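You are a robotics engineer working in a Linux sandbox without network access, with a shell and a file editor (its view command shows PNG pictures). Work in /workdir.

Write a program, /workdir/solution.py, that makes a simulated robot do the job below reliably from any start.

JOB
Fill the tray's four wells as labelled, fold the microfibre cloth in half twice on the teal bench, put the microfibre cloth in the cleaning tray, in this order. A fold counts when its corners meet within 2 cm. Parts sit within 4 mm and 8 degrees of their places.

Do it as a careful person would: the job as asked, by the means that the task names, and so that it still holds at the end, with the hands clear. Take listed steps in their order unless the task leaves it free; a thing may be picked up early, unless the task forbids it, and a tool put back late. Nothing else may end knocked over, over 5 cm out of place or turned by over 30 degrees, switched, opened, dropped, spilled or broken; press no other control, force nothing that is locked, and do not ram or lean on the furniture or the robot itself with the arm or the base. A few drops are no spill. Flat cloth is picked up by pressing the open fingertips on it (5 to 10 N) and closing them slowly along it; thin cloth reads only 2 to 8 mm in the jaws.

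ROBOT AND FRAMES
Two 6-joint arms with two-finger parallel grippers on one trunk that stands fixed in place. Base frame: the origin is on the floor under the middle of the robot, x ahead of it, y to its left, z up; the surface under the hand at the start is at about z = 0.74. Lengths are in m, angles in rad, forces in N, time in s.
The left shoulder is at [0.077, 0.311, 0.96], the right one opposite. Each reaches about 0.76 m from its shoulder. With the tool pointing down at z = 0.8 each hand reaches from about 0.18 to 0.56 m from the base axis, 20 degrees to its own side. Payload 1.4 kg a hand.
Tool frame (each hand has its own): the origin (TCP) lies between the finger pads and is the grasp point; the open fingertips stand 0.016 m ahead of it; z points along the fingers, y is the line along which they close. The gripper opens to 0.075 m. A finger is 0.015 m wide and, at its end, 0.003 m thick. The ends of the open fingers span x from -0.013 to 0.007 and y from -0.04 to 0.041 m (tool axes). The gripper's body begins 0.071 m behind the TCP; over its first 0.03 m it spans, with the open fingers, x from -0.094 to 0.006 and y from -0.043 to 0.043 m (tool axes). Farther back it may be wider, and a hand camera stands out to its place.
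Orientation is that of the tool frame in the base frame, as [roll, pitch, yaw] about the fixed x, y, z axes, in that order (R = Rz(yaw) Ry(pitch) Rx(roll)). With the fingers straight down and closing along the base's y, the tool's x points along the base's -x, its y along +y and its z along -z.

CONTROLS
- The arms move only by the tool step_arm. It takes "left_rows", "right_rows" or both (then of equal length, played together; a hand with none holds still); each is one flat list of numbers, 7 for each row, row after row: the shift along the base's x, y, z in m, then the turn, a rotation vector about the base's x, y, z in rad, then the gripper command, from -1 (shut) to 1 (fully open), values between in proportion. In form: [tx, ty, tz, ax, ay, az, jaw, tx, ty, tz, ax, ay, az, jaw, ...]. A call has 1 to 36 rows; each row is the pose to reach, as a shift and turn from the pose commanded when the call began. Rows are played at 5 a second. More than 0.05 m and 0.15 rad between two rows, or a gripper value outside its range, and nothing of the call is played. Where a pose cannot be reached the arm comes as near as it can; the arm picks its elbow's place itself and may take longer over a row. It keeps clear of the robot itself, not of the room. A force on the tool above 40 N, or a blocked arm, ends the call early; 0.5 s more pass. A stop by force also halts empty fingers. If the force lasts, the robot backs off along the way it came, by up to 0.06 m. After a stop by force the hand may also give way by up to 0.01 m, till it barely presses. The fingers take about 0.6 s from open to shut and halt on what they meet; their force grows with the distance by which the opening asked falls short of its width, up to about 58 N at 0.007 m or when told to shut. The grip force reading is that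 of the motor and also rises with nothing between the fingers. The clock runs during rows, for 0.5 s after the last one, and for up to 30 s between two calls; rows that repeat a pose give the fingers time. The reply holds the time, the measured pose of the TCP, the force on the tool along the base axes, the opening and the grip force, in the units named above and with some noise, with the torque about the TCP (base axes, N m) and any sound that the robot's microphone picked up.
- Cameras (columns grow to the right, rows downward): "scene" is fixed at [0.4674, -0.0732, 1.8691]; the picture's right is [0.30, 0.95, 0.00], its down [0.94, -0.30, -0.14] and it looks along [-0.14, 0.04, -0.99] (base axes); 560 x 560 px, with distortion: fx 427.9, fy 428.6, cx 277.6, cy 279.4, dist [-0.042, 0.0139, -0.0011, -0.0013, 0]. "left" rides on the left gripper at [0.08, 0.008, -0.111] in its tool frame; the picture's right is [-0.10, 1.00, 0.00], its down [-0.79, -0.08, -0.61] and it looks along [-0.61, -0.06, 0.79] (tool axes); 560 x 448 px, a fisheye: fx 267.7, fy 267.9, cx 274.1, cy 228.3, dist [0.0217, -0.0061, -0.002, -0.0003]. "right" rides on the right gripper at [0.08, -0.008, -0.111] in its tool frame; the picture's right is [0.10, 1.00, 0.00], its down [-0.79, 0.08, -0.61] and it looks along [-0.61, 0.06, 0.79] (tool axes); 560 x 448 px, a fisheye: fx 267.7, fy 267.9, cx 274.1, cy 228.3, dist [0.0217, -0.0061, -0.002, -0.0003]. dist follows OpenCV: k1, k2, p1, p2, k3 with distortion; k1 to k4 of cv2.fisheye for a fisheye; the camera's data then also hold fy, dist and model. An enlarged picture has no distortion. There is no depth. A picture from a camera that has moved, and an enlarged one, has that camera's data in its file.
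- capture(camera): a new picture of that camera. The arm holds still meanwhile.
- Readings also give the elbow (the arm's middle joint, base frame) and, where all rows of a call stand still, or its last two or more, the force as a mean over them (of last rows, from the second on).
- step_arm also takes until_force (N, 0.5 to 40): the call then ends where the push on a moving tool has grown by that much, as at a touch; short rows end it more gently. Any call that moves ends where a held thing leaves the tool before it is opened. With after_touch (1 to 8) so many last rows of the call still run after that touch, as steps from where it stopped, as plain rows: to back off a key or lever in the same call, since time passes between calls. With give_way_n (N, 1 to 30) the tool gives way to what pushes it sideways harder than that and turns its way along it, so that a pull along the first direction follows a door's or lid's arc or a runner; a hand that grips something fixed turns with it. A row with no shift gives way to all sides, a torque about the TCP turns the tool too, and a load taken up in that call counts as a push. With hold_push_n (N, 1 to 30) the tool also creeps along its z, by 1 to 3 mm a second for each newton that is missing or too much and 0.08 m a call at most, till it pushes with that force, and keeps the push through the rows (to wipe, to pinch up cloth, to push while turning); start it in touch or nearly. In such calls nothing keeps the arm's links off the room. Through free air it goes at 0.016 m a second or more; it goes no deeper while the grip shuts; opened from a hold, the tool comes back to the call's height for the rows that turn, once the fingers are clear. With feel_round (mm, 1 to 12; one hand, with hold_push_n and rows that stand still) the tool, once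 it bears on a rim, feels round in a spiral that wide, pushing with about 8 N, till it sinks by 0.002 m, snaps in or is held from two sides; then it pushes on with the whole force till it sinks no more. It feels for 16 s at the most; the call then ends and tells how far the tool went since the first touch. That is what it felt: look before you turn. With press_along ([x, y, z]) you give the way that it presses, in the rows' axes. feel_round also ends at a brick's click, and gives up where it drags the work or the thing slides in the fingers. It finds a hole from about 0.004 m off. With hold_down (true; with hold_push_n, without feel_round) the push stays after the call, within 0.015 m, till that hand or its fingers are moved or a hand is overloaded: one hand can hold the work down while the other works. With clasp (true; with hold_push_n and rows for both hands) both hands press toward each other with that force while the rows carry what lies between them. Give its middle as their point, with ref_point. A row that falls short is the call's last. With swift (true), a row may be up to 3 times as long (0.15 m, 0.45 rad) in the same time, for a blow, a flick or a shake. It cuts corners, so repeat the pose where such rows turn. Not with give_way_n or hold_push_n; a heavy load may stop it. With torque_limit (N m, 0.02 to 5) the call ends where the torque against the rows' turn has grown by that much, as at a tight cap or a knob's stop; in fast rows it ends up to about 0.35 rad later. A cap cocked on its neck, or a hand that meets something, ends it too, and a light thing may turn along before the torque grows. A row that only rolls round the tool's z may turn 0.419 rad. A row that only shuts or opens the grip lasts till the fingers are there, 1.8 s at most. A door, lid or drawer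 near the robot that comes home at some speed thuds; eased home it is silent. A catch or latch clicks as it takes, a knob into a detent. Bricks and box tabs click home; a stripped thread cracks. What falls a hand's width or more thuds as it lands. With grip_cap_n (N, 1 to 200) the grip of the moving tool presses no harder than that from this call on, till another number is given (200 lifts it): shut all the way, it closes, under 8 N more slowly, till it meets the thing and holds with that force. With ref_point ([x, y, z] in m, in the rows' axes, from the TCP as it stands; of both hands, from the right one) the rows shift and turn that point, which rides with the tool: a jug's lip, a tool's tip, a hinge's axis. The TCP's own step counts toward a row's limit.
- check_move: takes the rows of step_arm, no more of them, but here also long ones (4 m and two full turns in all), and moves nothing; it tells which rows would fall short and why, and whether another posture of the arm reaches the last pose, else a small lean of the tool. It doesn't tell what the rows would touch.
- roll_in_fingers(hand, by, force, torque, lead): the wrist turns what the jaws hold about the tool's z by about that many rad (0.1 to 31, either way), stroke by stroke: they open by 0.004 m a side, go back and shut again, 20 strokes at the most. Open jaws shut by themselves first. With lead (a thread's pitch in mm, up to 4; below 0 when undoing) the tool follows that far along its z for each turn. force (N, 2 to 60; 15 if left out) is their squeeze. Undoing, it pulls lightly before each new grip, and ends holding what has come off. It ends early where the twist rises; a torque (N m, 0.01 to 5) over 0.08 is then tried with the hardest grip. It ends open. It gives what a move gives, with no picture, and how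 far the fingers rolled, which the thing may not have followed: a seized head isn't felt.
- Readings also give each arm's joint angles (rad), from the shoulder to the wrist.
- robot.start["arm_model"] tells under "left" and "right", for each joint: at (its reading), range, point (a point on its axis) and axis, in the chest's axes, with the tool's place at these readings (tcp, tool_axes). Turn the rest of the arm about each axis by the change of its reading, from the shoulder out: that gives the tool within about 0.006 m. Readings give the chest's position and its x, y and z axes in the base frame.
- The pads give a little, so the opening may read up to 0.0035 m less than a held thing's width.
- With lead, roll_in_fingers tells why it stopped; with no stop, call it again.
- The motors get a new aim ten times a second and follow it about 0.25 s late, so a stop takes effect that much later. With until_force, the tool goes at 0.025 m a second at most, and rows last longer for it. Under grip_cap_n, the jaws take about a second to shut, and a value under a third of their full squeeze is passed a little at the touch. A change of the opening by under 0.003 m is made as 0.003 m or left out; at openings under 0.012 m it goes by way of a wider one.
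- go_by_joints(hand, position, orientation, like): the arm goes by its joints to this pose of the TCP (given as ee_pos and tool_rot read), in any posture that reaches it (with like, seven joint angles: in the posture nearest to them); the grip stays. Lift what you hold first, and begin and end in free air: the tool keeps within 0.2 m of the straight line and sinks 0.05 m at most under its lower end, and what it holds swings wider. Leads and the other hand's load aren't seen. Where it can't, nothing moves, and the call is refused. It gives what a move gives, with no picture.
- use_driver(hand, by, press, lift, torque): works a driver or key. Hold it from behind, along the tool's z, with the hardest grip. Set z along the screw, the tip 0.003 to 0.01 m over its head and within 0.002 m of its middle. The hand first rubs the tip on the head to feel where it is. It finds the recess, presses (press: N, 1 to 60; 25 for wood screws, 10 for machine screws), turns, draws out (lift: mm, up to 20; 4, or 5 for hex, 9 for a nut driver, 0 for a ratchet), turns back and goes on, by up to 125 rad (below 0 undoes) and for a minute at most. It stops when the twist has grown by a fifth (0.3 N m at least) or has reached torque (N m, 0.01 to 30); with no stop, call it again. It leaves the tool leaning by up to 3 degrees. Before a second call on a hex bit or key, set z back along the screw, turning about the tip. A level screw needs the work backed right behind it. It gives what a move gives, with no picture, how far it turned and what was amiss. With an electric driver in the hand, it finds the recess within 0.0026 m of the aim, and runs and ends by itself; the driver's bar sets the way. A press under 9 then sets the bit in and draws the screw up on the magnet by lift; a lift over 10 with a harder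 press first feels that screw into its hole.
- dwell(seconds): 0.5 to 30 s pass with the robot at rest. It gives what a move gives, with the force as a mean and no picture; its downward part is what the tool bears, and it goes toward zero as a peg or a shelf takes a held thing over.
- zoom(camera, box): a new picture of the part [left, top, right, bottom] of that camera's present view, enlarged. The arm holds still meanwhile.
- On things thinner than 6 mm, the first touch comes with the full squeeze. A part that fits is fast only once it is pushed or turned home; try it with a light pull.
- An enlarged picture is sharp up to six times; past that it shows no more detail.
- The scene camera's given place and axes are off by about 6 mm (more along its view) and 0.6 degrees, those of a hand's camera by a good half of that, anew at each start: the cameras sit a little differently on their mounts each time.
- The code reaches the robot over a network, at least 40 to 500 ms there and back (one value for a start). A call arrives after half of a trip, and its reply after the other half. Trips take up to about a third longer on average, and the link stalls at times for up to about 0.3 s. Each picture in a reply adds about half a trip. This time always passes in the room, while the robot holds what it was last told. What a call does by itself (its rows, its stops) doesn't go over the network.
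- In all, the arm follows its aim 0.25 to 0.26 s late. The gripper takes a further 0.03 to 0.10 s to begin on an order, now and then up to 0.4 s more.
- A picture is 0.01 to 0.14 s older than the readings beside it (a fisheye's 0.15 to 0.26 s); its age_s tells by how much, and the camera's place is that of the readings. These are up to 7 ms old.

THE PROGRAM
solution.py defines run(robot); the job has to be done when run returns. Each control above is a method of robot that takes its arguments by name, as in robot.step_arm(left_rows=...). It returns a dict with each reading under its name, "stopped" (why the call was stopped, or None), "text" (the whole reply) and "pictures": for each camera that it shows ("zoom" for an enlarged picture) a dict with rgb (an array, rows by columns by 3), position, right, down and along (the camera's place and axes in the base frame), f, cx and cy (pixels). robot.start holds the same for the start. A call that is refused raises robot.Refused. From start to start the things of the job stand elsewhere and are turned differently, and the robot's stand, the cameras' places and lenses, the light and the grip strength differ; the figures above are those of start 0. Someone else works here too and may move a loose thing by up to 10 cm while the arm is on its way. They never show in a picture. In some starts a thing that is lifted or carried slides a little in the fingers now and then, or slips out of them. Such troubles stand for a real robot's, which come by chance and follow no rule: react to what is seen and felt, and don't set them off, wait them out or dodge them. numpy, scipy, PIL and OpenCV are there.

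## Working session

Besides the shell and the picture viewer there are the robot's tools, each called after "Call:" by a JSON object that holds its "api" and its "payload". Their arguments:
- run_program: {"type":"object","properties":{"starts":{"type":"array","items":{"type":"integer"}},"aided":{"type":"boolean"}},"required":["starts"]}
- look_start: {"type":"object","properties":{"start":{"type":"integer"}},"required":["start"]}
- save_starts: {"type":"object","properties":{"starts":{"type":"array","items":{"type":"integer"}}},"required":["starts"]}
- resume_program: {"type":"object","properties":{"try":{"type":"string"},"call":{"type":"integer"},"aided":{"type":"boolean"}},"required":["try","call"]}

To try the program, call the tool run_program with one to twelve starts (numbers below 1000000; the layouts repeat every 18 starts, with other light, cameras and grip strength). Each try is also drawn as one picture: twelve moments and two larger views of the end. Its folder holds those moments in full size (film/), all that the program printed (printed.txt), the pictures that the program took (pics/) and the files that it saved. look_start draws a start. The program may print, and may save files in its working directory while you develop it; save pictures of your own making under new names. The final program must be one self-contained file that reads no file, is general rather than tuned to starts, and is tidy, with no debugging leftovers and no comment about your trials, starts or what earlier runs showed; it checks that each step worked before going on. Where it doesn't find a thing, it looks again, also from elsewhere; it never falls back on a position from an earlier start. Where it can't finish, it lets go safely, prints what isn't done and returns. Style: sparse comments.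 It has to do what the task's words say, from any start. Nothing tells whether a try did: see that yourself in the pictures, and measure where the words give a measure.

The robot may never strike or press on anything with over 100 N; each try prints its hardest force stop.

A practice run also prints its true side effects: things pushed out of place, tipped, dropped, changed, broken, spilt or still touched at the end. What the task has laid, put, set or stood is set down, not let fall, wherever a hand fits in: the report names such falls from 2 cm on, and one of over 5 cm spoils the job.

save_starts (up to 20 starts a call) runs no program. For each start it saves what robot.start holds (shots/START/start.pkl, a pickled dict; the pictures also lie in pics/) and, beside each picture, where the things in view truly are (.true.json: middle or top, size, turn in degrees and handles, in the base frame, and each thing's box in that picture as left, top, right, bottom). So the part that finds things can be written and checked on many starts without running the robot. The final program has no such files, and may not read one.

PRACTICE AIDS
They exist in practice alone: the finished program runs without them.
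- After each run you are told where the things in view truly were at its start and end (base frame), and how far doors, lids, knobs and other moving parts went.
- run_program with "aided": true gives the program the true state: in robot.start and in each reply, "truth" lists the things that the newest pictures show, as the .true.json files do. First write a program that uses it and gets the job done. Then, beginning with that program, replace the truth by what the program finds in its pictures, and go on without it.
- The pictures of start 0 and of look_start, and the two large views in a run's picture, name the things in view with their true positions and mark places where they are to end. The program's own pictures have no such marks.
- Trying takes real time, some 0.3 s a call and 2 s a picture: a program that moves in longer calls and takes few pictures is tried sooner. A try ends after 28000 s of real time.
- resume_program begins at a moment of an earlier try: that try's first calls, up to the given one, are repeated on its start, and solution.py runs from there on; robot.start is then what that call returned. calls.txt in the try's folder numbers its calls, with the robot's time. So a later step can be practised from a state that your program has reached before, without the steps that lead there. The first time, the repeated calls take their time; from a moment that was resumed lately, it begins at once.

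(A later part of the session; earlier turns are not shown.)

```bash
cd /workdir; cat src/60_sheet.py src/70_fold.py harness.py; cat exp4.py; cat solution.py; cat sum.sh
```

```text
# ---------------------------------------------------------------- seeing the cloth

def yellow(rgb):
    r, g, b = channels(rgb)
    return (b < 0.7 * g) & (g > 0.66 * r) & (g < 1.04 * r) & (r > 35)


def cloth_mask(view):
    mask = ndimage.binary_opening(yellow(view.rgb))
    labels, count = ndimage.label(mask)
    if not count:
        return mask
    return ndimage.binary_fill_holes(labels == np.bincount(labels.ravel())[1:].argmax() + 1)


def outline(view, z=BENCH + 0.001):
    """The cloth's outline on the bench, counter-clockwise, or None."""
    mask = cloth_mask(view)
    if mask.sum() < 200:
        return None
    fine = cv2.resize(cv2.GaussianBlur(mask.astype(np.float32), (0, 0), 0.6), None, fx=2, fy=2) > 0.4
    contour = max(cv2.findContours(fine.astype(np.uint8), cv2.RETR_EXTERNAL, cv2.CHAIN_APPROX_NONE)[0], key=len)
    points = view.ground(contour[:, 0] / 2 - 0.25, z)
    return points if cv2.contourArea(points[:, :2].astype(np.float32), True) > 0 else points[::-1]


def sharp_corner(points, outward):
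    """The outline's corner that sticks out farthest in a direction."""
    i = np.argmax(points @ outward)
    ring = np.roll(points, -i, 0)
    lines = []
    for side in (ring[:len(ring) // 2], ring[:len(ring) // 2:-1]):
        reach = np.maximum.accumulate(norm(side - ring[0]))
        near = side[(reach > 0.003) & (reach < 0.016), :2]
        if len(near) < 5:
            return ring[0]
        lines.append((near.mean(0), np.linalg.svd(near - near.mean(0), full_matrices=False)[2][0]))
    (a, u), (b, v) = lines
    M = np.array([u, -v]).T
    if abs(np.linalg.det(M)) < 0.5:
        return ring[0]
    corner = at(a + u * np.linalg.solve(M, b - a)[0], ring[0, 2])
    return corner if norm(corner - ring[0]) < 0.005 else ring[0]


def quad(points, ahead=0.0):
    """Corners near left, near right, far right and far left, as seen along the heading ahead."""
    turn = np.radians(cv2.minAreaRect(points[:, :2].astype(np.float32) * 1000)[2])
    turn = ahead + wrap(4 * (turn - ahead)) / 4
    return np.array([sharp_corner(points, heading(turn + k * np.pi / 4)) for k in (3, 5, 7, 1)])


# ---------------------------------------------------------------- handling the cloth

LAYER = 0.0013


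def left_of(ahead):
    return heading(ahead + np.pi / 2)


def toe(R):
    """From the TCP to the fingertips' lowest point."""
    return R @ [np.clip(0.0015 - 0.08 * R[2, 0], -0.004, 0.007), 0.0, 0.0155]


def bear_down(rig, poses, force, rest=2):
    """Bring hands down onto poses and push there; returns the aims that do so."""
    aims = {}
    for arm, (p, R) in poses.items():
        steps = arm.aims(line(arm.state(), (p, R, arm.jaw), 0.006))
        (last, jaw), push = steps[-1], arm.strain(-force * UP)
        aims[arm] = steps + [(last + push * min(1, k / 3), jaw) for k in range(1, 4 + rest)]
    rig.send(aims, free=False)
    return {arm: steps[-1][0] for arm, steps in aims.items()}


def land(rig, spots, jaw, force):
    """Press the fingertips on spots, given with the hands' rotations."""
    poses = {arm: (spot - toe(R), R) for arm, (spot, R) in spots.items()}
    rig.play({arm: route([arm.state(), (p + 0.03 * UP, R, jaw)]) + line((p + 0.03 * UP, R, jaw), (p + 0.007 * UP, R, jaw), 0.008)
              for arm, (p, R) in poses.items()})
    rig.settle({arm: (p + 0.006 * UP, R) for arm, (p, R) in poses.items()}, 0.0015, 2)
    return bear_down(rig, poses, force)


def gather(rig, aims, rows=10):
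    """Close the fingers slowly while they push; a stop drops the push, so it is put back."""
    for _ in range(4):
        stop = rig.send({arm: [(aim, arm.opening)] + [(aim, arm.opening * max(0, 1 - k / rows)) for k in range(1, rows + 4)]
                         for arm, aim in aims.items()}, free=False)
        if not stop:
            return
        rows = 4


class Grip:
    """Hands on one edge of the cloth, moved as one."""

    def __init__(self, rig, arms, ahead):
        self.rig = rig
        poses = {arm: arm.pose() for arm in arms}
        middle = np.mean([p + toe(R) for p, R in poses.values()], axis=0)
        back = rot(-ahead * UP)
        self.seats = {arm: (back @ (p - middle), back @ R) for arm, (p, R) in poses.items()}
        self.station = np.r_[middle, ahead, 0.0]

    def poses(self, station):
        """A station is the fingertips' middle, the cloth's heading and the fingers' lean along it."""
        turn = rot(station[3] * UP) @ rot([0, -station[4], 0])
        return {arm: (station[:3] + turn @ p, turn @ R) for arm, (p, R) in self.seats.items()}

    def reaches(self, station):
        return all(arm.joints(p + 0.006 * unit(p - arm.shoulder), R) is not None
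                   for arm, (p, R) in self.poses(station).items())

    def carry(self, stations, step=0.02, rest=1):
        """Go through stations, leaning more where the reach needs it."""
        rows = [self.station]
        for goal in stations:
            change = goal - rows[-1]
            count = int(max(norm(change[:3]) / step, np.abs(change[3:]).max() / 0.07)) + 1
            rows += list(rows[-1] + change * np.arange(1, count + 1)[:, None] / count)
        rows = np.array(rows[1:])
        for row in rows:
            while not self.reaches(row) and row[4] < 1.1:
                row[4] += 0.05
        apart = np.abs(np.arange(len(rows))[:, None] - np.arange(len(rows)))
        rows[:, 4] = (rows[:, 4] - 0.07 * apart).max(1)
        stop = self.rig.play({arm: [(*self.poses(row)[arm], arm.jaw) for row in rows] for arm in self.seats}, rest)
        self.station = rows[-1]
        return stop
import pickle, numpy as np, time, traceback, os, glob
np.set_printoptions(precision=4,suppress=True,linewidth=200)
def say(*a):
    with open('dev.txt','a') as f: print(*a,file=f)
class Spy:
    def __init__(s,r): s.r=r; s.start=r.start; s.Refused=r.Refused; s.n=0; s.truth={}; s.t=0; s.keep(r.start)
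    def keep(s,x):
        for t in x.get('truth',[]) or []: s.truth[t['name']]=t
        s.t=x.get('t',s.t)
    def __getattr__(s,name):
        if name.startswith('__'): raise AttributeError(name)
        f=getattr(s.r,name)
        def g(**k):
            x=f(**k); s.n+=1; s.keep(x); s.last=x
            extra=[l for l in x['text'].split('\n') if not l.startswith(('t:','left_','right_','chest','left joints','right joints','taken','every row')) and 'times;' not in l and not l.startswith('stops so far')]
            if extra: say(f'   [{s.n} {name} t={s.t}]',extra)
            return x
        return g
def checkpoint(obj,rig,tag):
    r=rig.robot; rig.robot=None
    pickle.dump(obj,open(f'cp_{tag}.pkl','wb')); rig.robot=r
    say('CHECKPOINT',tag,'call',r.n,'t',r.t)
def restore(robot,path):
    obj=pickle.load(open('/workdir/runs/'+path,'rb')); rig=getattr(obj,'rig',obj); rig.robot=Spy(robot)
    import core
    for a in rig.arms: a.__dict__.setdefault('friction',core.FRICTION)
    return obj
def save(view,name):
    import cv2
    cv2.imwrite(name+'.png',view.rgb[...,::-1])
def st(arm,tag=''):
    from core import yaw_tilt
    p,R=arm.pose()
    say(f'{tag} {arm.name[0]} p',p,'yt',np.round(np.degrees(yaw_tilt(R)),1),'roll %.1f'%np.degrees(R[2,1]),'F',arm.force,'open %.1f g %.1f'%(arm.opening*1e3,arm.grip),'lag',np.round((arm.aim-arm.q)*1e3))
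def corners(rig): return np.array(rig.robot.truth['microfibre cloth']['own_corners'])
from exp3 import *
def pyramid(rig,h=0.05,w=0.074,f=10,insets=(0.016,0.02),tilts=(26,36),rows=5,th=np.pi/2):
    L,Rr=rig.arms; far,ex,ey,width=stripframe(rig,th); ah=bearing(ex)-np.pi/2; say('PARAM',h,w,f,'ah %.0f width %.0f'%(np.degrees(ah),width*1e3))
    spots=[at(far-insets[0]*ex,BENCH+2*LAYER),at(far-(width-insets[1])*ex,BENCH+2*LAYER)]
    G={a:(p,tool(ah-a.side*np.pi/2,d(t))) for a,p,t in zip(rig.arms,spots,tilts)}
    rig.swing({a:(at(g[0],0.83)+(0.06 if a.side>0 else -0.02)*ex,g[1],w) for a,g in G.items()}); C0=corners(rig)
    Z=lambda t: save(rig.look(L,at(far,0.755)+np.array([0.06*ey,-0.06*ey]),learn=False),'z'+t)
    shut(rig,land2(rig,{Rr:G[Rr]},0.074,9,ey),6); slip(rig,ey,C0); Z('0')
    P,R=Rr.pose(); rig.play({Rr:line(Rr.state(),(P+h*UP,R,0.0),0.01)}); C=slip(rig,ey,C0); Z('1'); say('across',np.round((C-C0)@ex*1e3))
    back=width-insets[1]; back-=np.sqrt(back**2-h**2)
    G[L]=(G[L][0]-back*ex,G[L][1])
    shut(rig,land2(rig,{L:G[L]},w,f,ey),rows); say('open',*[np.round(a.opening*1e3,1) for a in G]); slip(rig,ey,C0); Z('2')
    PL,RL=L.pose(); rig.play({L:line(L.state(),(PL+h*UP+back*ex,RL,0.0),0.01)})
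    pair=Grip(rig,list(G),ah); checkpoint(pair,rig,'g2'); finish5(pair)
def finish5(pair):
    rig=pair.rig; m=pair.station; pair.carry([np.r_[m[:2],BENCH+0.15,m[3],0]],0.015); say('hang',rel2(peek(rig,'u'),m[3]),'open',*[np.round(a.opening*1e3,1) for a in rig.arms]); eye(rig,rig.left,'z3',0.0,0.035)
    path_lay(pair,np.array([0.365,0.06,0]),0,[(0.195,0.135,0.1),(0.15,0.112,0.28),(0,0.012,0.8)])
    let_go(rig,pair,0.036); rig.park(*rig.arms); say('END',rel2(peek(rig,'e'),0)); checkpoint(rig,rig,'f2')
def arch2(rig,h=0.07,w=0.041,f=20,insets=(0.014,0.012),tilts=(26,36),th=np.pi/2,wr=0.041,fr=16,hover=0.002,pull=1.0):
    L,Rr=rig.arms; far,ex,ey,width=stripframe(rig,th); ah=bearing(ex)-np.pi/2; say('PARAM',h,w,f,'ah %.0f width %.0f'%(np.degrees(ah),width*1e3))
    spots=[at(far-insets[0]*ex,BENCH+2*LAYER),at(far-(width-insets[1])*ex,BENCH+2*LAYER)]
    G={a:(p,tool(ah-a.side*np.pi/2,d(t))) for a,p,t in zip(rig.arms,spots,tilts)}; W={L:w,Rr:wr}
    rig.swing({a:(at(g[0],0.83)+0.03*a.side*ex,g[1],W[a]) for a,g in G.items()}); C0=corners(rig)
    Z=lambda t: save(rig.look(L,at(far,0.755)+np.array([0.05*ey,-0.05*ey]),learn=False),'z'+t)
    aims=land2(rig,G,w,8,ey); firm={L:aims[L]+L.strain(-(f-8)*UP),Rr:aims[Rr]+Rr.strain(-(fr-8)*UP)}
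    rig.send({a:[(q,W[a])]*3 for a,q in firm.items()},free=False); shut(rig,firm,3); say('open',*[np.round(a.opening*1e3,1) for a in G]); slip(rig,ey,C0); Z('0')
    PL,RL=L.pose(); P,R=Rr.pose()
    rig.play({L:line(L.state(),(PL+0.004*UP,RL,0.0),rows=2),Rr:line(Rr.state(),(P+0.004*UP,R,0.0),rows=2)}); rig.grip({L:0.07},3,1); rig.move(L,PL+0.012*UP)
    rig.play({Rr:line(Rr.state(),(P+h*UP,R,0.0),0.01)}); C=slip(rig,ey,C0); Z('1'); say('across',np.round((C-C0)@ex*1e3))
    back=width-insets[1]; back=pull*(back-np.sqrt(back**2-h**2))
    goal=G[L][0]-back*ex-toe(RL)+hover*UP; rig.move(L,goal+0.004*UP,RL); rig.settle({L:(goal,RL)},0.001,3); Z('2')
    for _ in range(3):
        if not rig.grip({L:0},6,3,free=False): break
    say('open',*[np.round(a.opening*1e3,1) for a in G]); slip(rig,ey,C0); Z('3')
    rig.play({L:line(L.state(),(goal+(h-0.015)*UP+back*ex,RL,0.0),0.01)})
    pair=Grip(rig,list(G),ah); checkpoint(pair,rig,'g2'); finish5(pair)
def finish5(pair):
    rig=pair.rig; m=pair.station; pair.carry([np.r_[m[:2],BENCH+0.15,m[3],0]],0.015); say('hang',rel2(peek(rig,'u'),m[3]),'open',*[np.round(a.opening*1e3,1) for a in rig.arms]); eye(rig,rig.left,'z4',0.0,0.035)
    path_lay(pair,np.array([0.365,0.06,0]),0,[(0.195,0.135,0.1),(0.15,0.112,0.28),(0,0.012,0.8)])
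    let_go(rig,pair,0.036); rig.park(*rig.arms); say('END',rel2(peek(rig,'e'),0)); checkpoint(rig,rig,'f2')
def arch3(rig,h=0.08,insets=(0.012,0.02),tilts=(26,36),th=np.pi/2,hover=0.003,pull=1.0,low=0.0):
    L,Rr=rig.arms; far,ex,ey,width=stripframe(rig,th); ah=bearing(ex)-np.pi/2; w=0.074; say('PARAM',h,'ah %.0f width %.0f'%(np.degrees(ah),width*1e3))
    spots=[at(far-insets[0]*ex,BENCH+2*LAYER),at(far-(width-insets[1])*ex,BENCH+2*LAYER)]
    G={a:(p,tool(ah-a.side*np.pi/2,d(t))) for a,p,t in zip(rig.arms,spots,tilts)}
    rig.swing({a:(at(g[0],0.83)+(0.04 if a.side>0 else -0.02)*ex,g[1],w) for a,g in G.items()}); C0=corners(rig)
    Z=lambda t: save(rig.look(L,at(far-0.02*ex,0.755)+np.array([0.05*ey,-0.05*ey]),learn=False),'z'+t)
    shut(rig,land2(rig,{Rr:G[Rr]},0.074,9,ey),6); slip(rig,ey,C0); P,R=Rr.pose(); checkpoint((rig),rig,'o')
    rig.play({Rr:line(Rr.state(),(P+h*UP,R,0.0),0.01)}); C=slip(rig,ey,C0); Z('0'); say('across',np.round((C-C0)@ex*1e3))
    if low: h=low; rig.play({Rr:line(Rr.state(),(P+h*UP,R,0.0),0.01)}); C=slip(rig,ey,C0); say('across',np.round((C-C0)@ex*1e3))
    Z('1'); back=width-insets[1]; back=pull*(back-np.sqrt(back**2-h**2)); RL=G[L][1]
    goal=G[L][0]-back*ex-toe(RL)+hover*UP; rig.move(L,goal+0.03*UP+0.02*ex,RL); rig.move(L,goal+0.004*UP,RL); rig.settle({L:(goal,RL)},0.001,3); Z('2')
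    for _ in range(3):
        if not rig.grip({L:0},8,3,free=False): break
    say('open',*[np.round(a.opening*1e3,1) for a in G]); slip(rig,ey,C0); Z('3')
    rig.play({L:line(L.state(),(goal+(h+0.01)*UP+back*ex,RL,0.0),0.01)})
    pair=Grip(rig,list(G),ah); checkpoint(pair,rig,'g2'); finish5(pair)
def see_arch(rig,arm,far,ex,tag=None):
    ey=np.cross(UP,ex); v=rig.look(arm,at(far-0.015*ex,0.76)+np.array([0.06*ey,-0.06*ey]),learn=False)
    if tag: save(v,tag)
    grey=v.rgb.astype(np.float32).mean(2); mask=cloth_mask(v); mask&=grey>0.35*np.median(grey[mask])
    s,z=np.arange(-0.06,0.06,0.0005),np.arange(-0.03,0.09,0.0005)
    grid=at(far,BENCH)+s[None,:,None]*ey+z[:,None,None]*UP
    seen=sample(mask.astype(np.float32),v.project(grid))>0.5
    prof=z[seen.argmax(0)]; prof=ndimage.median_filter(prof,5); k=prof.argmax(); base=np.percentile(prof,15)
    lab=ndimage.label(prof>base+0.6*(prof[k]-base))[0]; top=s[lab==lab[k]]
    say('arch centre %.1f width %.1f top %.1f base %.1f'%(top.mean()*1e3,np.ptp(top)*1e3,prof[k]*1e3,base*1e3))
    return top.mean(),prof[k],base
def arch4(rig,h=0.08,low=0.012,inset=0.012,tilt=26,hover=0.012,w=0.066):
    L,Rr=rig.arms; far,ex,ey,width=rig.strip; ah=bearing(ex)-np.pi/2; C0=rig.C0; P,R=Rr.pose(); say('PARAM',h,low,hover)
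    Z=lambda t: save(rig.look(L,at(far-0.01*ex,0.76)+np.array([0.05*ey,-0.05*ey]),learn=False),'z'+t)
    rig.play({Rr:line(Rr.state(),(P+h*UP,R,0.0),0.01)}); slip(rig,ey,C0); Z('0')
    rig.play({Rr:line(Rr.state(),(P+low*UP,R,0.0),0.01)}); C=slip(rig,ey,C0); say('across',np.round((C-C0)@ex*1e3),'mid %.1f'%((C.mean(0)-far)@ey*1e3))
    s,top,base=see_arch(rig,L,far,ex,'z1'); RL=tool(ah-np.pi/2,d(tilt))
    goal=at(far-inset*ex+s*ey,BENCH+2*LAYER+hover)-toe(RL); rig.move(L,goal+0.045*UP+0.02*ex,RL,w); rig.move(L,goal+0.004*UP,RL,step=0.012); rig.settle({L:(goal,RL)},0.001,3); Z('2')
    for _ in range(3):
        if not rig.grip({L:0},8,3,free=False): break
    say('open',*[np.round(a.opening*1e3,1) for a in rig.arms]); slip(rig,ey,C0); Z('3')
    pair=Grip(rig,list(rig.arms),ah); checkpoint(pair,rig,'g2'); finish5(pair)
def grip_O(rig,inset=0.02,tilts=(26,36),th=np.pi/2):
    L,Rr=rig.arms; far,ex,ey,width=rig.strip=stripframe(rig,th); ah=bearing(ex)-np.pi/2; w=0.074; say('ah %.0f width %.0f'%(np.degrees(ah),width*1e3))
    spots=[at(far-0.012*ex,BENCH+2*LAYER),at(far-(width-inset)*ex,BENCH+2*LAYER)]
    G={a:(p,tool(ah-a.side*np.pi/2,d(t))) for a,p,t in zip(rig.arms,spots,tilts)}
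    rig.swing({a:(at(g[0],0.83)+(0.04 if a.side>0 else -0.02)*ex,g[1],w) for a,g in G.items()}); rig.C0=corners(rig)
    shut(rig,land2(rig,{Rr:G[Rr]},0.074,9,ey),6); slip(rig,ey,rig.C0); checkpoint(rig,rig,'o')
def edge_at(rig,arm,far,ex,tag=None):
    ey=np.cross(UP,ex); v=rig.look(arm,at(far-0.015*ex,0.75)+np.array([0.065*ey,-0.065*ey]),learn=False)
    if tag: save(v,tag)
    grey=v.rgb.astype(np.float32).mean(2); mask=cloth_mask(v); mask&=grey>0.35*np.median(grey[mask])
    s,a=np.arange(-0.06,0.0601,0.001),np.arange(0.03,-0.09,-0.0005)
    grid=at(far,BENCH+0.003)+s[None,:,None]*ey+a[:,None,None]*ex
    return s,a[(sample(mask.astype(np.float32),v.project(grid))>0.5).argmax(0)]
def arch5(rig,h=0.05,inset=0.012,tilt=26,hover=0.010,w=0.074,gap=0.038,f=9,cycles=1):
    L,Rr=rig.arms; far,ex,ey,width=rig.strip; ah=bearing(ex)-np.pi/2; C0=rig.C0; P,R=Rr.pose(); say('PARAM',h,gap,hover,cycles)
    Z=lambda t: save(rig.look(L,at(far-0.01*ex,0.76)+np.array([0.05*ey,-0.05*ey]),learn=False),'z'+t)
    rig.play({Rr:line(Rr.state(),(P+h*UP,R,0.0),0.01)}); C=slip(rig,ey,C0); say('across',np.round((C-C0)@ex*1e3))
    s,a=edge_at(rig,L,far,ex,'z0'); s0=0
    for _ in range(3):
        a0=np.interp([s0-0.038,s0+0.038],s,a); p=far+s0*ey+a0.mean()*ex; s0+=(norm((C[3]-p)[:2])-norm((C[2]-p)[:2]))/2
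    say('s0 %.1f'%(s0*1e3),a0*1e3); RL=tool(ah-np.pi/2,d(tilt)); spot=at(far+s0*ey+(a0.mean()-inset)*ex,BENCH+2*LAYER)
    for k in range(cycles):
        q=land2(rig,{L:(spot,RL)},w,f,ey)[L]
        rig.send({L:[(q,j) for j in np.linspace(w,gap,4)[1:]]+[(q,gap)]*2},free=False); slip(rig,ey,C0); Z('1')
        PL=L.pose()[0]; rig.play({L:line(L.state(),(PL+hover*UP,RL,gap),rows=3)},rest=2); say('lifted',np.round((L.pose()[0]-PL)*1e3,1)); Z('2')
    for _ in range(3):
        if not rig.grip({L:0},4,3,free=False): break
    say('open',*[np.round(a.opening*1e3,1) for a in rig.arms]); slip(rig,ey,C0); Z('3')
    PL=L.pose()[0]; PR=Rr.pose()[0]; apart=norm(PL-PR); say('apart %.0f'%(apart*1e3))
    rig.play({L:line(L.state(),(at(PR+unit(at(PL-PR,0))*(width-inset-0.02),PR[2]),RL,0.0),0.01)})
    pair=Grip(rig,list(rig.arms),ah); checkpoint(pair,rig,'g2'); finish5(pair)
def flat(head,lean):
    z=np.sin(lean)*heading(head)-np.cos(lean)*UP; x=-heading(head+np.pi/2); return np.array([x,np.cross(z,x),z]).T
NEAR=np.array([0.3,0.8,1.2,1.0,1.0,0])
def blade(p,R,w): return p-R@[0.008,w/2,0.017],R,w
def swing_to(rig,a,pose,near):
    q=a.joints(*pose[:2],near); q=q+a.droop+np.sign(q-a.q)*a.friction; n=int(np.abs(q-a.aim).max()/0.085)+3
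    rig.send({a:[(a.aim+(q-a.aim)*min(1,k/n),pose[2]) for k in range(1,n+3)]})
def clamp(rig,h=0.08,depth=0.016,side=0.005,lean=60,w=0.05,rise=0.012,go=True):
    L,Rr=rig.arms; far,ex,ey,width=rig.strip; ah=bearing(ex)-np.pi/2; C0=rig.C0; P,R=Rr.pose(); say('PARAM',h,depth,side)
    rig.play({Rr:line(Rr.state(),(P+h*UP,R,0.0),0.01)}); C=slip(rig,ey,C0); say('across',np.round((C-C0)@ex*1e3))
    s,a=edge_at(rig,L,far,ex,'z0'); s0=0
    for _ in range(3):
        a0=np.interp([s0-0.03,s0,s0+0.03],s,a); p=far+s0*ey+a0.mean()*ex; s0+=(norm((C[3]-p)[:2])-norm((C[2]-p)[:2]))/2
    say('s0 %.1f'%(s0*1e3),a0*1e3); E=at(far+(s0-side)*ey+a0[1]*ex,BENCH+0.0055)
    head=bearing(-ex)
    while any(L.joints(*blade(E+z*UP+o*ex,flat(head,d(lean)),w)[:2],NEAR) is None for z in (0,0.1) for o in (0.04,-0.02)): head+=0.03
    RL=flat(head,d(lean)); f=heading(head); say('head %.0f'%np.degrees(head))
    Z=lambda t: save(rig.look(L,E+0.012*UP+np.array([0.04*ey,-0.04*ey,0.03*UP]),learn=False),'z'+t)
    swing_to(rig,L,blade(E-0.035*f+0.07*UP,RL,w),NEAR); rig.move(L,*blade(E-0.025*f+0.004*UP,RL,w),step=0.015)
    rig.settle({L:blade(E-0.015*f,RL,w)},0.001,3); Z('1')
    rig.move(L,*blade(E+depth*f,RL,w),step=0.006); say('in',np.round((L.pose()[0]-blade(E+depth*f,RL,w)[0])*1e3,1),L.force); Z('2')
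    for _ in range(3):
        w0=L.opening
        if not rig.play({L:[blade(E+depth*f+rise*min(1,k/4)*UP,RL,w0*max(0,1-k/7)) for k in range(1,10)]},free=False): break
    say('open',*[np.round(a.opening*1e3,1) for a in rig.arms]); slip(rig,ey,C0); Z('3')
    rig.span=width-0.02-depth*(f@-ex); checkpoint(rig,rig,'g2')
    if go: lay2(rig,ah,side)
def lay2(rig,ah,side=0.005,end=(0.365,0.06),fin=0.033,th=0.0,lroll=0.3,keys=((0.195,0.135,0.1,0),(0.15,0.112,0.28,0.35),(0,0.012,0.8,1.45)),slack=0.003):
    L,Rr=rig.arms; (PL,RL),(PR,RR)=L.pose(),Rr.pose(); back=rot(-ah*UP); RL0,RR0=back@RL,back@RR; tR=back@toe(RR)
    def poses(m,hd,r,psi):
        T=rot(hd*UP); u=heading(hd); v=heading(hd+np.pi/2); Q=T@rot([0,-r,0])
        apex=m+(rig.span-slack)/2*v-fin*(np.sin(psi)*u-np.cos(psi)*UP)+side*u
        return {Rr:(m-(rig.span-slack)/2*v-Q@tR,Q@RR0,0.0),L:blade(apex,T@rot([0,-lroll*r,0])@RL0,0.0)}
    def go(rows):
        rig.play({a:[poses(k[:3],*k[3:])[a] for k in rows] for a in rig.arms})
    def through(ks,step):
        rows=[ks[0]]
        for k in ks[1:]:
            ch=k-rows[-1]; n=int(max(norm(ch[:3])/step,np.abs(ch[3:5]).max()/0.07))+1; rows+=list(rows[-1]+ch*np.arange(1,n+1)[:,None]/n)
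        rows=np.array(rows[1:])
        for k in rows:
            while k[4]<1.1 and Rr.joints(poses(k[:3],*k[3:])[Rr][0]+0.006*unit(k[:3]-Rr.shoulder),poses(k[:3],*k[3:])[Rr][1]) is None: k[4]+=0.05
        rows[:,4]=(rows[:,4]-0.07*np.abs(np.arange(len(rows))[:,None]-np.arange(len(rows)))).max(1)
        go(rows); return rows[-1]
    tip=PR+toe(RR); k=np.r_[tip+(rig.span-slack)/2*heading(ah+np.pi/2)-0.012*heading(ah+np.pi/2),ah,0,0]; G=poses(k[:3],*k[3:])
    rig.play({a:line(a.state(),G[a],0.01,rows=10) for a in rig.arms}); say('level',rel2(peek(rig,'v'),ah))
    k=through([k,np.r_[k[:2],BENCH+0.15,ah,0,0]],0.015); say('hang',rel2(peek(rig,'u'),ah),'open',*[np.round(a.opening*1e3,1) for a in rig.arms])
    p=L.pose()[0]; save(rig.look(L,learn=False),'z4')
    S=lambda s,h,r,psi: np.r_[at(end,BENCH+h)+s*heading(th),th,r,psi]
    k=through([k,S(keys[0][0],0.155,0.1,0)],0.02); k=through([k]+[S(*x) for x in keys],0.012); say('laid',rel2(peek(rig,'l'),th)); checkpoint(rig,rig,'l')
    PL,RL=L.pose(); tip=PL+RL@[0.008,0,0.017]; PR,RR=Rr.pose(); u=heading(th); w=0.036; up=w/2*abs(RR[2,1])*UP
    rig.play({L:line(L.state(),blade(tip,RL,0.016),rows=4),Rr:line(Rr.state(),(PR+up,RR,w),rows=4)},rest=2)
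    out=unit(at(-RL[:,2],0))
    rig.play({L:route([L.state(),blade(tip+0.035*out,RL,0.016),blade(tip+0.05*out+0.08*UP,RL,0.016)],step=0.012),
              Rr:route([Rr.state(),(PR+up-0.03*RR[:,2]-0.02*u,RR,w),(PR+up-0.03*RR[:,2]-0.03*u+0.08*UP,RR,w)],step=0.012)})
    rig.park(*rig.arms); say('END',rel2(peek(rig,'e'),th)); checkpoint(rig,rig,'f2')
def rep(rig,tag,shift=0):
    far,ex,ey,width=rig.strip; C=peek(rig); D=(C-rig.C0); say(tag,'in',np.round(D@ey*[-1,1,1,-1]*1e3),'across',np.round((D@ex+shift)*1e3),'z',np.round((C[:,2]-BENCH)*1e3)); return C
def draglift(rig,steps=((0.03,0.03),(0.05,0.06),(0.05,0.09),(0.07,0.11))):
    L,Rr=rig.arms; far,ex,ey,width=rig.strip; P,R=Rr.pose(); rep(rig,'o'); PL,RL=L.pose()
    for n,(h,b) in enumerate(steps):
        rig.play({Rr:line(Rr.state(),(P+h*UP-b*ex,R,0.0),0.01),L:line(L.state(),(PL-b*ex,RL,L.jaw),0.01)}); rep(rig,'h%.0f b%.0f'%(h*1e3,b*1e3),b)
        save(rig.look(L,at(far-(b+0.01)*ex,0.76)+np.array([0.06*ey,-0.06*ey]),learn=False),'z%d'%n); checkpoint(rig,rig,'d%d'%n)
def neck(rig,inset=0.012,tilt=26,hover=0.007,w=0.07,oin=0.02):
    L,Rr=rig.arms; far,ex,ey,width=rig.strip; PR,RR=Rr.pose(); O=PR+toe(RR); C=peek(rig); K2,K1=C[3],C[2]
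    ey=unit(at(K2-K1,0)); ex=np.cross(ey,UP); mid=(K1+K2)/2; guess=mid+ex*((O-mid)@ex+np.sqrt((width-oin)**2-(O[2]-BENCH)**2)); say('ah %.0f'%np.degrees(bearing(-ey)),'O off %.1f'%((O-mid)@ey*1e3))
    s,a=edge_at(rig,L,guess,ex,'z0'); a0=np.interp([-0.03,0.03],s,a); say('edge',np.round(a[::10]*1e3))
    RL=tool(bearing(-ex),d(tilt)); spot=at(guess+(a0.mean()-inset)*ex,BENCH+2*LAYER+hover); goal=spot-toe(RL); rig.C0=C; rig.strip=far,ex,ey,width
    Z=lambda t: save(rig.look(L,spot+0.02*UP+np.array([0.05*ey,-0.05*ey]),learn=False),'z'+t)
    rig.move(L,goal+0.06*UP+0.015*ex,RL,w); rig.move(L,goal+0.005*UP,RL,step=0.012); rig.settle({L:(goal,RL)},0.001,3); Z('1'); rep(rig,'down')
    for _ in range(3):
        if not rig.grip({L:0},8,3,free=False): break
    say('open',*[np.round(a.opening*1e3,1) for a in rig.arms]); C=rep(rig,'shut'); Z('2'); PL=L.pose()[0]; say('lengths',np.round(norm((C-PL-toe(RL))[:,:2])*1e3))
    apart=norm(spot-O); ah=bearing(at(spot-O,0))-np.pi/2; say('apart %.0f ah %.0f'%(apart*1e3,np.degrees(ah)))
    rig.play({L:line(L.state(),(O+unit(at(spot-O,0))*(width-inset-oin)-toe(RL),RL,0.0),0.01)})
    pair=Grip(rig,list(rig.arms),ah); checkpoint(pair,rig,'g2'); finish5(pair)
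import sys; sys.path.insert(0,'/workdir')
from exp4 import *
@guarded
def run(robot):
    rig=restore(robot,'122_start136/cp_d2.pkl'); neck(rig)
#!/bin/bash
for r in $(ls -d /workdir/runs/* | tail -$1); do echo "== $(basename $r)"; grep -E "${2:-FOLD1|slip|^hang|^laid|^END|step_arm|OutOfReach:|Trouble:|Error}" $r/dev.txt | cut -c1-${W:-150}; done
```

```bash
cd /workdir; sed -n 1,260p exp.py
```

```text
import sys; sys.path.insert(0,'/workdir')
from core import *
from harness import *
def zoom_tips(rig,a,tag,r=0.05):
    P,R=a.pose(); save(rig.look(a,P+np.array([[r,r,0.016],[-r,-r,0.016]])@R.T),tag)
def low(R): return TIP*-R[2,2]+0.005*abs(R[2,0])
def pinch(rig,goals,w,force=7,rows=10,top=0.742,tag='p'):
    rig.play({a:line(a.state(),(at(p,0.79),R,w)) for a,(p,R) in goals.items()})
    rig.settle({a:(at(p,0.79),R) for a,(p,R) in goals.items()},0.002,2)
    rig.play({a:line(a.state(),(at(p,top+low(R)-0.001),R,w),0.012) for a,(p,R) in goals.items()},free=False)
    for a in goals: st(a,'down')
    lead={a:a.aim+a.strain(-force*UP) for a in goals}
    s=rig.send({a:[(a.aim+(lead[a]-a.aim)*k/4,w) for k in (1,2,3,4,4)] for a in goals},free=False)
    for a in goals: st(a,'press'); zoom_tips(rig,a,tag+'_0'+a.name[0])
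    for _ in range(3):
        s=rig.send({a:[(lead[a],a.jaw)]*2+[(lead[a],a.jaw*(1-k/rows)) for k in range(1,rows+1)]+[(lead[a],0)]*2 for a in goals},free=False)
        for a in goals: st(a,'pinch')
        if not s: break
        rows=5
    for a in goals: zoom_tips(rig,a,tag+'_1'+a.name[0])
def gaps(C): return np.round(norm(C[:,None]-C[None])*1e3).astype(int)[np.triu_indices(4,1)]
def report(rig,tag,pts=None):
    v=rig.overhead(); C=corners(rig); c=C.mean(0); t=rig.robot.truth['microfibre cloth']
    c=np.array(t['centre']); v=rig.overhead(c+np.array([[0.17,0.17,0],[-0.17,-0.17,0],[0.17,-0.17,0],[-0.17,0.17,0]])); save(v,tag)
    say(tag,np.round(C*1e3).astype(int).tolist(),"top",t["top_z"])
    return C
def drag(rig,goals,w,force=7,top=0.743,step=0.008):
    rig.play({a:line(a.state(),(at(p,0.79),R,w)) for a,(p,q,R) in goals.items()})
    rig.settle({a:(at(p,0.79),R) for a,(p,q,R) in goals.items()},0.002,2)
    rig.play({a:line(a.state(),(at(p,top+low(R)-0.001),R,w),0.012) for a,(p,q,R) in goals.items()},free=False)
    lead={a:a.strain(-force*UP) for a in goals}
    s=rig.send({a:[(a.aim+lead[a]*k/4,w) for k in (1,2,3,4,4)] for a in goals},free=False)
    for a in goals: st(a,'press')
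    aims={}
    for a,(p,q,R) in goals.items():
        P=a.pose()[0]; path=a.aims(line((P,R,w),(at(q,P[2]),R,w),step))
        aims[a]=[(x+lead[a]*1.3,j) for x,j in path+path[-1:]*2]
    rig.send(aims,free=False)
    for a in goals: st(a,'dragged')
    rig.play({a:line(a.state(),(at(a.pose()[0],0.81),a.pose()[1],w),0.012) for a in goals})
def sweep(rig,a,edge,inward,yaw,w=0.04,gap=0.006,force=6,thick=0.003,share=1.0,tilt=0.0,rows=10,tag='s',extra=0.0):
    R=tool(yaw,tilt); across=R[:,1]*np.sign(R[:,1]@inward)
    R=rot(np.cross(across,UP)*((thick+extra)/w))@R
    p=edge+across*(w/2-gap)
    rig.move(a,at(p,0.79),R,w); rig.settle({a:(at(p,0.79),R)},0.0015,2)
    rig.play({a:line(a.state(),(at(p,BENCH+thick/2+low(R)-0.0015),R,w),0.012)},free=False); st(a,'down')
    lead=a.strain(-force*UP)
    rig.send({a:[(a.aim+lead*k/4,w) for k in (1,2,3,4,4)]},free=False); st(a,'press'); zoom_tips(rig,a,tag+'0')
    P=a.pose()[0]; q0=a.joints(P,R,a.q); base=a.aim.copy()
    for part in ((1,rows//2+1),(rows//2+1,rows+1)):
        aims=[]
        for k in range(*part):
            s=k/rows; dq=a.joints(P+across*share*s*w/2,R,a.q)-q0
            aims.append((base+dq,w*(1-s)))
        rig.send({a:aims+aims[-1:]*2},free=False); st(a,'close'); zoom_tips(rig,a,tag+str(part[0]))
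    rig.send({a:[(a.aim,0)]*3},free=False); st(a,'shut')
def low(R): return max(0.0155*-R[2,2]-x*R[2,0] for x in (-0.004,0.007))
def scoop(rig,goals,w=0.042,gap=0.005,force=6,thick=0.0013,share=0.0,rows=8,tag='s',stages=1,extra=0.0,pics=True):
    plan={}
    for a,(edge,inward,R) in goals.items():
        across=R[:,1]*np.sign(R[:,1]@inward)
        R=rot(np.cross(across,UP)*((thick+extra)/w))@R
        plan[a]=(edge+across*(w/2-gap)-at(R[:,2],0)*TIP,R,across)
    rig.play({a:line(a.state(),(at(p,0.775),R,w)) for a,(p,R,_) in plan.items()})
    rig.settle({a:(at(p,0.775),R) for a,(p,R,_) in plan.items()},0.0015,2)
    rig.play({a:line(a.state(),(at(p,BENCH+thick/2+low(R)),R,w),0.012) for a,(p,R,_) in plan.items()},free=False)
    for a in plan: say('   off',np.round((a.pose()[0]-plan[a][0])[:2]*1e3,1))
    rig.send({a:[(a.aim+a.strain(-force*UP)*k/3,w) for k in (1,2,3,3)] for a in plan},free=False)
    base={}
    for a,(p,R,across) in plan.items():
        st(a,'press'); P=a.pose()[0]
        if pics: zoom_tips(rig,a,tag+a.name[0]+'0',0.04)
        base[a]=(a.aim.copy(),a.joints(P+across*share*w/2,R,a.q)-a.joints(P,R,a.q))
    for n,part in enumerate(np.array_split(np.arange(1,rows+1),stages)):
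        ks=list(part)+[part[-1]]*3
        s=rig.send({a:[(b+dq*k/rows,w*(1-k/rows)) for k in ks] for a,(b,dq) in base.items()},free=False)
        for _ in range(3):
            if not s: break
            k=part[-1]
            s=rig.send({a:[(b+dq*(1-a.opening/w),a.opening)]*2+[(b+dq*k/rows,w*(1-k/rows))]*4 for a,(b,dq) in base.items()},free=False)
        for a in plan:
            st(a,'close')
            if pics: zoom_tips(rig,a,tag+a.name[0]+str(n+1),0.04)
def sheet(rig,c=None,ahead=0):
    if c is None: c=outline(rig.overhead()).mean(0)
    v=rig.overhead(c+np.array([[0.2,0.2,0],[-0.2,-0.2,0],[0.2,-0.2,0],[-0.2,0.2,0]]))
    return quad(outline(v),ahead)
def press(rig,a,p,R,force=5,w=0.0,top=0.743,hold=5):
    rig.move(a,at(p,0.79),R,w); rig.play({a:line(a.state(),(at(p,top+low(R)),R,w),0.012)},free=False)
    rig.send({a:[(a.aim+a.strain(-force*UP)*min(1,k/3),w) for k in range(1,3+hold)]},free=False); st(a,'press')
    rig.move(a,at(p,0.80),R,w)
def variant():
    return int(os.getcwd().split('start')[-1])//18
def side_view(rig,a,c,tag):
    p=np.array([c[0]-0.02,c[1]+a.side*0.24,0.86]); R=tool(-a.side*np.pi/2,0.85)
    try: rig.swing({a:(p,R,OPEN)}); save(rig.look(a),tag)
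    except Trouble as e: say(e)
def guarded(f):
    def run(robot):
        try: f(robot)
        except Exception: say(traceback.format_exc()[-700:])
    return run
def pinch2(rig,goals,w,force=7,rows=10,top=0.7413,tag='p',pics=True):
    plan={a:(p-at(R[:,2],0)*TIP,R) for a,(p,R) in goals.items()}
    z=lambda R,h: top+low(R)+h
    rig.play({a:line(a.state(),(at(p,z(R,0.025)),R,w)) for a,(p,R) in plan.items()})
    rig.play({a:line(a.state(),(at(p,z(R,0.006)),R,w),0.008) for a,(p,R) in plan.items()})
    rig.settle({a:(at(p,z(R,0.005)),R) for a,(p,R) in plan.items()},0.0012,3)
    rig.send({a:[(a.aim+(a.joints(at(a.pose()[0],z(R,0)),a.pose()[1],a.q)-a.q+a.strain(-force*UP))*k/4,w) for k in (1,2,3,4,4)] for a,(p,R) in plan.items()},free=False)
    for a,(p,R) in plan.items():
        say('   off',a.name,np.round((a.pose()[0]-p)@R[:,1]*1e3,1)); st(a,'press')
    base={a:a.aim.copy() for a in plan}
    s=rig.send({a:[(base[a],w*(1-k/rows)) for k in list(range(1,rows+1))+[rows]*3] for a in plan},free=False)
    for _ in range(3):
        if not s: break
        s=rig.send({a:[(base[a],a.opening)]*2+[(base[a],a.opening/2)]+[(base[a],0)]*4 for a in plan},free=False)
    for a in plan:
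        st(a,'shut')
        if pics: zoom_tips(rig,a,tag+a.name[0],0.04)
def mism(C,ey): return np.round([(C[0]-C[1])@ey*1e3,(C[3]-C[2])@ey*1e3,(C[0]-C[1])@np.cross(ey,UP)*1e3,(C[3]-C[2])@np.cross(ey,UP)*1e3])
def lay(rig,pair,end,ahead,hang,roll=0.9,run=0.17,tag=None,last=0.012):
    u=heading(ahead)
    S=lambda s,h,r: np.r_[at(end,BENCH+h)+s*u,ahead,r]
    pair.carry([S(run,hang+0.02,0)])
    if tag: report(rig,tag+'0'); save(rig.look(list(pair.seats)[0]),tag+'h0')
    pair.carry([S(run-0.02,hang-0.005,0.1),S(run-0.08,hang-0.045,0.4)],0.012)
    if tag: report(rig,tag+'1'); save(rig.look(list(pair.seats)[0]),tag+'h1')
    pair.carry([S(0.02,0.04,roll),S(0,last,roll)],0.012)
    if tag: report(rig,tag+'2'); save(rig.look(list(pair.seats)[0]),tag+'h2')
def let_go(rig,pair,w=0.016):
    arms=list(pair.seats)
    rig.play({a:line(a.state(),(a.pose()[0]+w/2*abs(a.pose()[1][2,1])*UP,a.pose()[1],w),rows=4) for a in arms},rest=2)
    back=-heading(pair.station[3])
    rig.play({a:route([a.state(),(a.pose()[0]-0.03*a.pose()[1][:,2]+0.02*back,a.pose()[1],w),(a.pose()[0]-0.03*a.pose()[1][:,2]+0.03*back+0.08*UP,a.pose()[1],w)],step=0.012) for a in arms})
d=np.radians
def frame(C):
    ey=unit(C[0]-C[1]+C[3]-C[2]); ey=unit(at(ey,0)); return C.mean(0),np.cross(ey,UP),ey
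def natural(a,p,tilts=(0.1,0.2,0.3,0.45,0.6,0.75)):
    for t in tilts:
        R=tool(bearing(p-a.shoulder),t)
        if a.joints(p+0.07*UP+0.02*unit(at(p-a.shoulder,0)),R) is not None: return R
def predrag(rig,C,goal,yaw=0.0,force=5):
    c,ex,ey=frame(C); L,Rr=rig.arms
    turn=wrap(yaw-bearing(ex))
    T=lambda p,s: at(c+(at(goal,c[2])-c)*s+rot(turn*s*UP)@(p-c),p[2])
    depth=0.03
    while min(T(C[k]+depth*ex,s)[0] for k in (0,1) for s in (0,1))<0.29: depth+=0.01
    spots={L:at(C[0]+depth*ex-0.03*ey,BENCH+LAYER),Rr:at(C[1]+depth*ex+0.03*ey,BENCH+LAYER)}
    G={a:(p,tool(0,0.12)) for a,p in spots.items()}
    rig.swing({a:(at(g[0],0.86),g[1],0.0) for a,g in G.items()})
    land(rig,G,0.0,force)
    n=int(max(norm(T(p,1)-p) for p in spots.values())/0.008)+2
    aims={}
    for a,p in spots.items():
        P,R=a.pose(); push=a.strain(-force*UP)
        path=a.aims([(P+T(p,s)-p,R,0.0) for s in np.arange(1,n+1)/n])
        aims[a]=[(q+push,j) for q,j in path+path[-1:]*2]
    rig.send(aims,free=False)
    for a in spots: st(a,'dragged')
    rig.rise(*rig.arms,height=0.86)
def halves(rig,tag,ex):
    C=corners(rig); out=[]
    for a,(n,f) in zip(rig.arms,((0,3),(1,2))):
        p,R=a.pose(); p=p+toe(R); out+=[(p-C[n])@ex,(C[f]-p)@ex]
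    say(tag,'halves near/far L,R',np.round(np.array(out)*1e3))
def fold1(rig,C,w,force,inset=0.04,xf=0.37,tag='f',roll=0.8):
    c,ex,ey=frame(C); L,Rr=rig.arms; yaw=bearing(ex)
    G={L:(at((C[0]+C[3])/2-inset*ey,BENCH+LAYER),tool(yaw-np.pi/2,d(8))),Rr:(at((C[1]+C[2])/2+inset*ey,BENCH+LAYER),tool(yaw+np.pi/2,d(8)))}
    rig.swing({a:(at(g[0],0.86),g[1],w) for a,g in G.items()})
    aims=land(rig,G,w,force)
    for a in G: st(a,'press')
    report(rig,tag+'p'); halves(rig,'pressed',ex)
    gather(rig,aims,10); rig.grip({a:0 for a in G},1,2,free=False)
    for a in G: st(a,'shut')
    report(rig,tag+'g'); halves(rig,'gathered',ex)
    pair=Grip(rig,list(G),yaw); m=pair.station[:3]
    pair.carry([np.r_[m+0.165*UP,yaw,0]],0.015); report(rig,tag+'u')
    lay(rig,pair,np.array([xf,m[1],0]),yaw,0.145,roll=roll,run=0.16); report(rig,tag+'l')
    let_go(rig,pair); rig.park(*rig.arms); C=report(rig,tag+'e'); say('FOLD1 near-far L',np.round((C[0]-C[3])*1e3),'R',np.round((C[1]-C[2])*1e3))
def fold2(rig,C,w,force,share,yend,tag='s'):
    c,ex,ey=frame(C); L,Rr=rig.arms; yaw=bearing(ex)
    far,near=(C[2]+C[3])/2,(C[0]+C[1])/2
    G={Rr:(at(far+(near-far)*share,BENCH+2*LAYER),tool(yaw,d(25)))}
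    rig.swing({a:(at(g[0],0.84),g[1],w) for a,g in G.items()})
    aims=land(rig,G,w,force); st(Rr,'press'); report(rig,tag+'p')
    gather(rig,aims,12); rig.grip({Rr:0},1,2,free=False); st(Rr,'shut'); report(rig,tag+'g'); save(rig.look(Rr),tag+'gh')
    ah=yaw+np.pi/2
    pair=Grip(rig,[Rr],ah); m=pair.station[:3]
    pair.carry([np.r_[m+0.17*UP,ah,0]],0.012); st(Rr,'up'); report(rig,tag+'u'); save(rig.look(Rr),tag+'uh')
    lay(rig,pair,np.array([m[0],yend,0]),ah,0.14,roll=0.8,run=0.16); st(Rr,'laid')
    let_go(rig,pair); save(rig.look(Rr),tag+'r')
    rig.park(Rr); C=report(rig,tag+'e'); say('FOLD2',gaps(C))
def pair_pinch(rig,spots,ahead,tilts,w,force,rows,tag):
    G={a:(p,tool(ahead-a.side*np.pi/2,t)) for a,p,t in zip(rig.arms,spots,tilts)}
    apart={a:(at(g[0],0.84)+0.03*a.side*left_of(ahead),g[1],w) for a,g in G.items()}
    rig.swing(apart)
    aims=land(rig,G,w,force)
    for a in G: st(a,'press'); say('   off',np.round((a.pose()[0]+toe(a.pose()[1])-G[a][0])@rot(ahead*UP)*1e3,1))
    report(rig,tag+'p')
    gather(rig,aims,rows); rig.grip({a:0 for a in G},1,2,free=False)
    for a in G: st(a,'shut'); save(rig.look(a),tag+'g'+a.name[0])
    report(rig,tag+'g')
    return Grip(rig,list(G),ahead)
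def turn_lay(rig,pair,centre,th,tag,roll=0.8,hang=0.13):
    m=pair.station; u=heading(th)
    pair.carry([np.r_[m[:3]+0.15*UP,m[3],0]],0.015); report(rig,tag+'u')
    lay(rig,pair,centre-0.058*u,th,hang,roll=roll,run=0.15); report(rig,tag+'l')
    for a in pair.seats: st(a,'laid')
    let_go(rig,pair); rig.park(*pair.seats); return report(rig,tag+'e')
def foldA(rig,C,inset,rows,centre,th):
    c,ex,ey=frame(C)
    pair=pair_pinch(rig,[at((C[0]+C[3])/2-inset*ey,BENCH+LAYER),at((C[1]+C[2])/2+inset*ey,BENCH+LAYER)],bearing(ex),d([8,8]),0.074,8,rows,'f')
    halves(rig,'gathered',ex)
    C=turn_lay(rig,pair,centre,th,'f'); T=rot(th*UP)
    say('FOLD1 near-far L',np.round((C[0]-C[3])@T*1e3),'R',np.round((C[1]-C[2])@T*1e3))
def foldB(rig,th,centre,th2,insets=(0.018,0.022),tilts=(8,44),w=0.074):
    C=sheet(rig,ahead=th); ey=unit(at(C[3]-C[2],0)); ex=np.cross(ey,UP)
    far=(C[2]+C[3])/2; width=(far-(C[0]+C[1])/2)@ex; say('width',width)
    pair=pair_pinch(rig,[at(far-insets[0]*ex,BENCH+2*LAYER),at(far-(width-insets[1])*ex,BENCH+2*LAYER)],bearing(ex)-np.pi/2,d(tilts),w,9,14,'s')
    C=turn_lay(rig,pair,centre,th2,'s'); say('FOLD2',gaps(C),np.round((C-C[0])@rot(th2*UP)*1e3)[1:].tolist())
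def gather2(rig,aims,leads,pace=0.005):
    for _ in range(5):
        w={a:a.opening for a in aims}
        n=int(max(w[a]+leads[a] for a in aims)/pace)+3
        stop=rig.send({a:[(aim,w[a])]+[(aim,float(np.clip(w[a]+leads[a]-k*pace,0,w[a]))) for k in range(1,n)] for a,aim in aims.items()},free=False)
        if not stop: return
        leads={a:0 for a in aims}
def pair_pinch(rig,spots,ahead,tilts,w,forces,leads,tag):
    G={a:(p,tool(ahead-a.side*np.pi/2,t)) for a,p,t in zip(rig.arms,spots,tilts)}
    apart={a:(at(g[0],0.84)+0.03*a.side*left_of(ahead),g[1],w) for a,g in G.items()}
    rig.swing(apart)
    aims=land(rig,G,w,min(forces))
    aims={a:aims[a]+a.strain(-(f-min(forces))*UP) for a,f in zip(rig.arms,forces)}
    if forces[0]!=forces[1]: rig.send({a:[(q,w)]*3 for a,q in aims.items()},free=False)
    for a in G: st(a,'press'); say('   off',np.round((a.pose()[0]+toe(a.pose()[1])-G[a][0])@rot(ahead*UP)*1e3,1))
    report(rig,tag+'p')
    gather2(rig,aims,dict(zip(rig.arms,leads))); rig.grip({a:0 for a in G},1,2,free=False)
    for a in G: st(a,'shut'); save(rig.look(a,learn=False),tag+'g'+a.name[0])
    report(rig,tag+'g')
    return Grip(rig,list(G),ahead)
def turn_lay(rig,pair,centre,th,tag,roll=0.75,hang=0.148,drag=0.025):
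    m=pair.station; u=heading(th); end=centre-0.058*u
    pair.carry([np.r_[m[:3]+0.15*UP,m[3],0]],0.015); report(rig,tag+'u')
    A=np.linspace(0,np.pi/2,13); arc=[np.r_[at(end,BENCH+max(0.012,hang*np.cos(a)))+u*(hang*(1-np.sin(a))+drag*(1-a/A[-1])),th,min(roll,a)] for a in A]
    pair.carry([arc[0]+[0,0,0.005,0,0]]); report(rig,tag+'v')
    pair.carry(arc,0.012); report(rig,tag+'l')
    for a in pair.seats: st(a,'laid')
    let_go(rig,pair); rig.park(*pair.seats); return report(rig,tag+'e')
def foldA(rig,C,inset,leads,centre,th):
    c,ex,ey=frame(C)
    pair=pair_pinch(rig,[at((C[0]+C[3])/2-inset*ey,BENCH+LAYER),at((C[1]+C[2])/2+inset*ey,BENCH+LAYER)],bearing(ex),d([8,8]),0.074,(8,8),leads,'f')
    halves(rig,'gathered',ex)
    C=turn_lay(rig,pair,centre,th,'f'); T=rot(th*UP)
    say('FOLD1 near-far L',np.round((C[0]-C[3])@T*1e3),'R',np.round((C[1]-C[2])@T*1e3))
def foldB(rig,th,centre,th2,forces,leads,insets=(0.018,0.022),tilts=(8,44),w=0.074):
    C=sheet(rig,ahead=th); ey=unit(at(C[3]-C[2],0)); ex=np.cross(ey,UP)
    far=(C[2]+C[3])/2; width=(far-(C[0]+C[1])/2)@ex; say('width',width)
    pair=pair_pinch(rig,[at(far-insets[0]*ex,BENCH+2*LAYER),at(far-(width-insets[1])*ex,BENCH+2*LAYER)],bearing(ex)-np.pi/2,d(tilts),w,forces,leads,'s')
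    C=corners(rig); say('slip',np.round([(C[0]-C[3])@ey*1e3,(C[2]-C[1])@ey*1e3]))
    C=turn_lay(rig,pair,centre,th2,'s'); say('FOLD2',gaps(C),np.round((C-C[0])@rot(th2*UP)*1e3)[1:].tolist())
```

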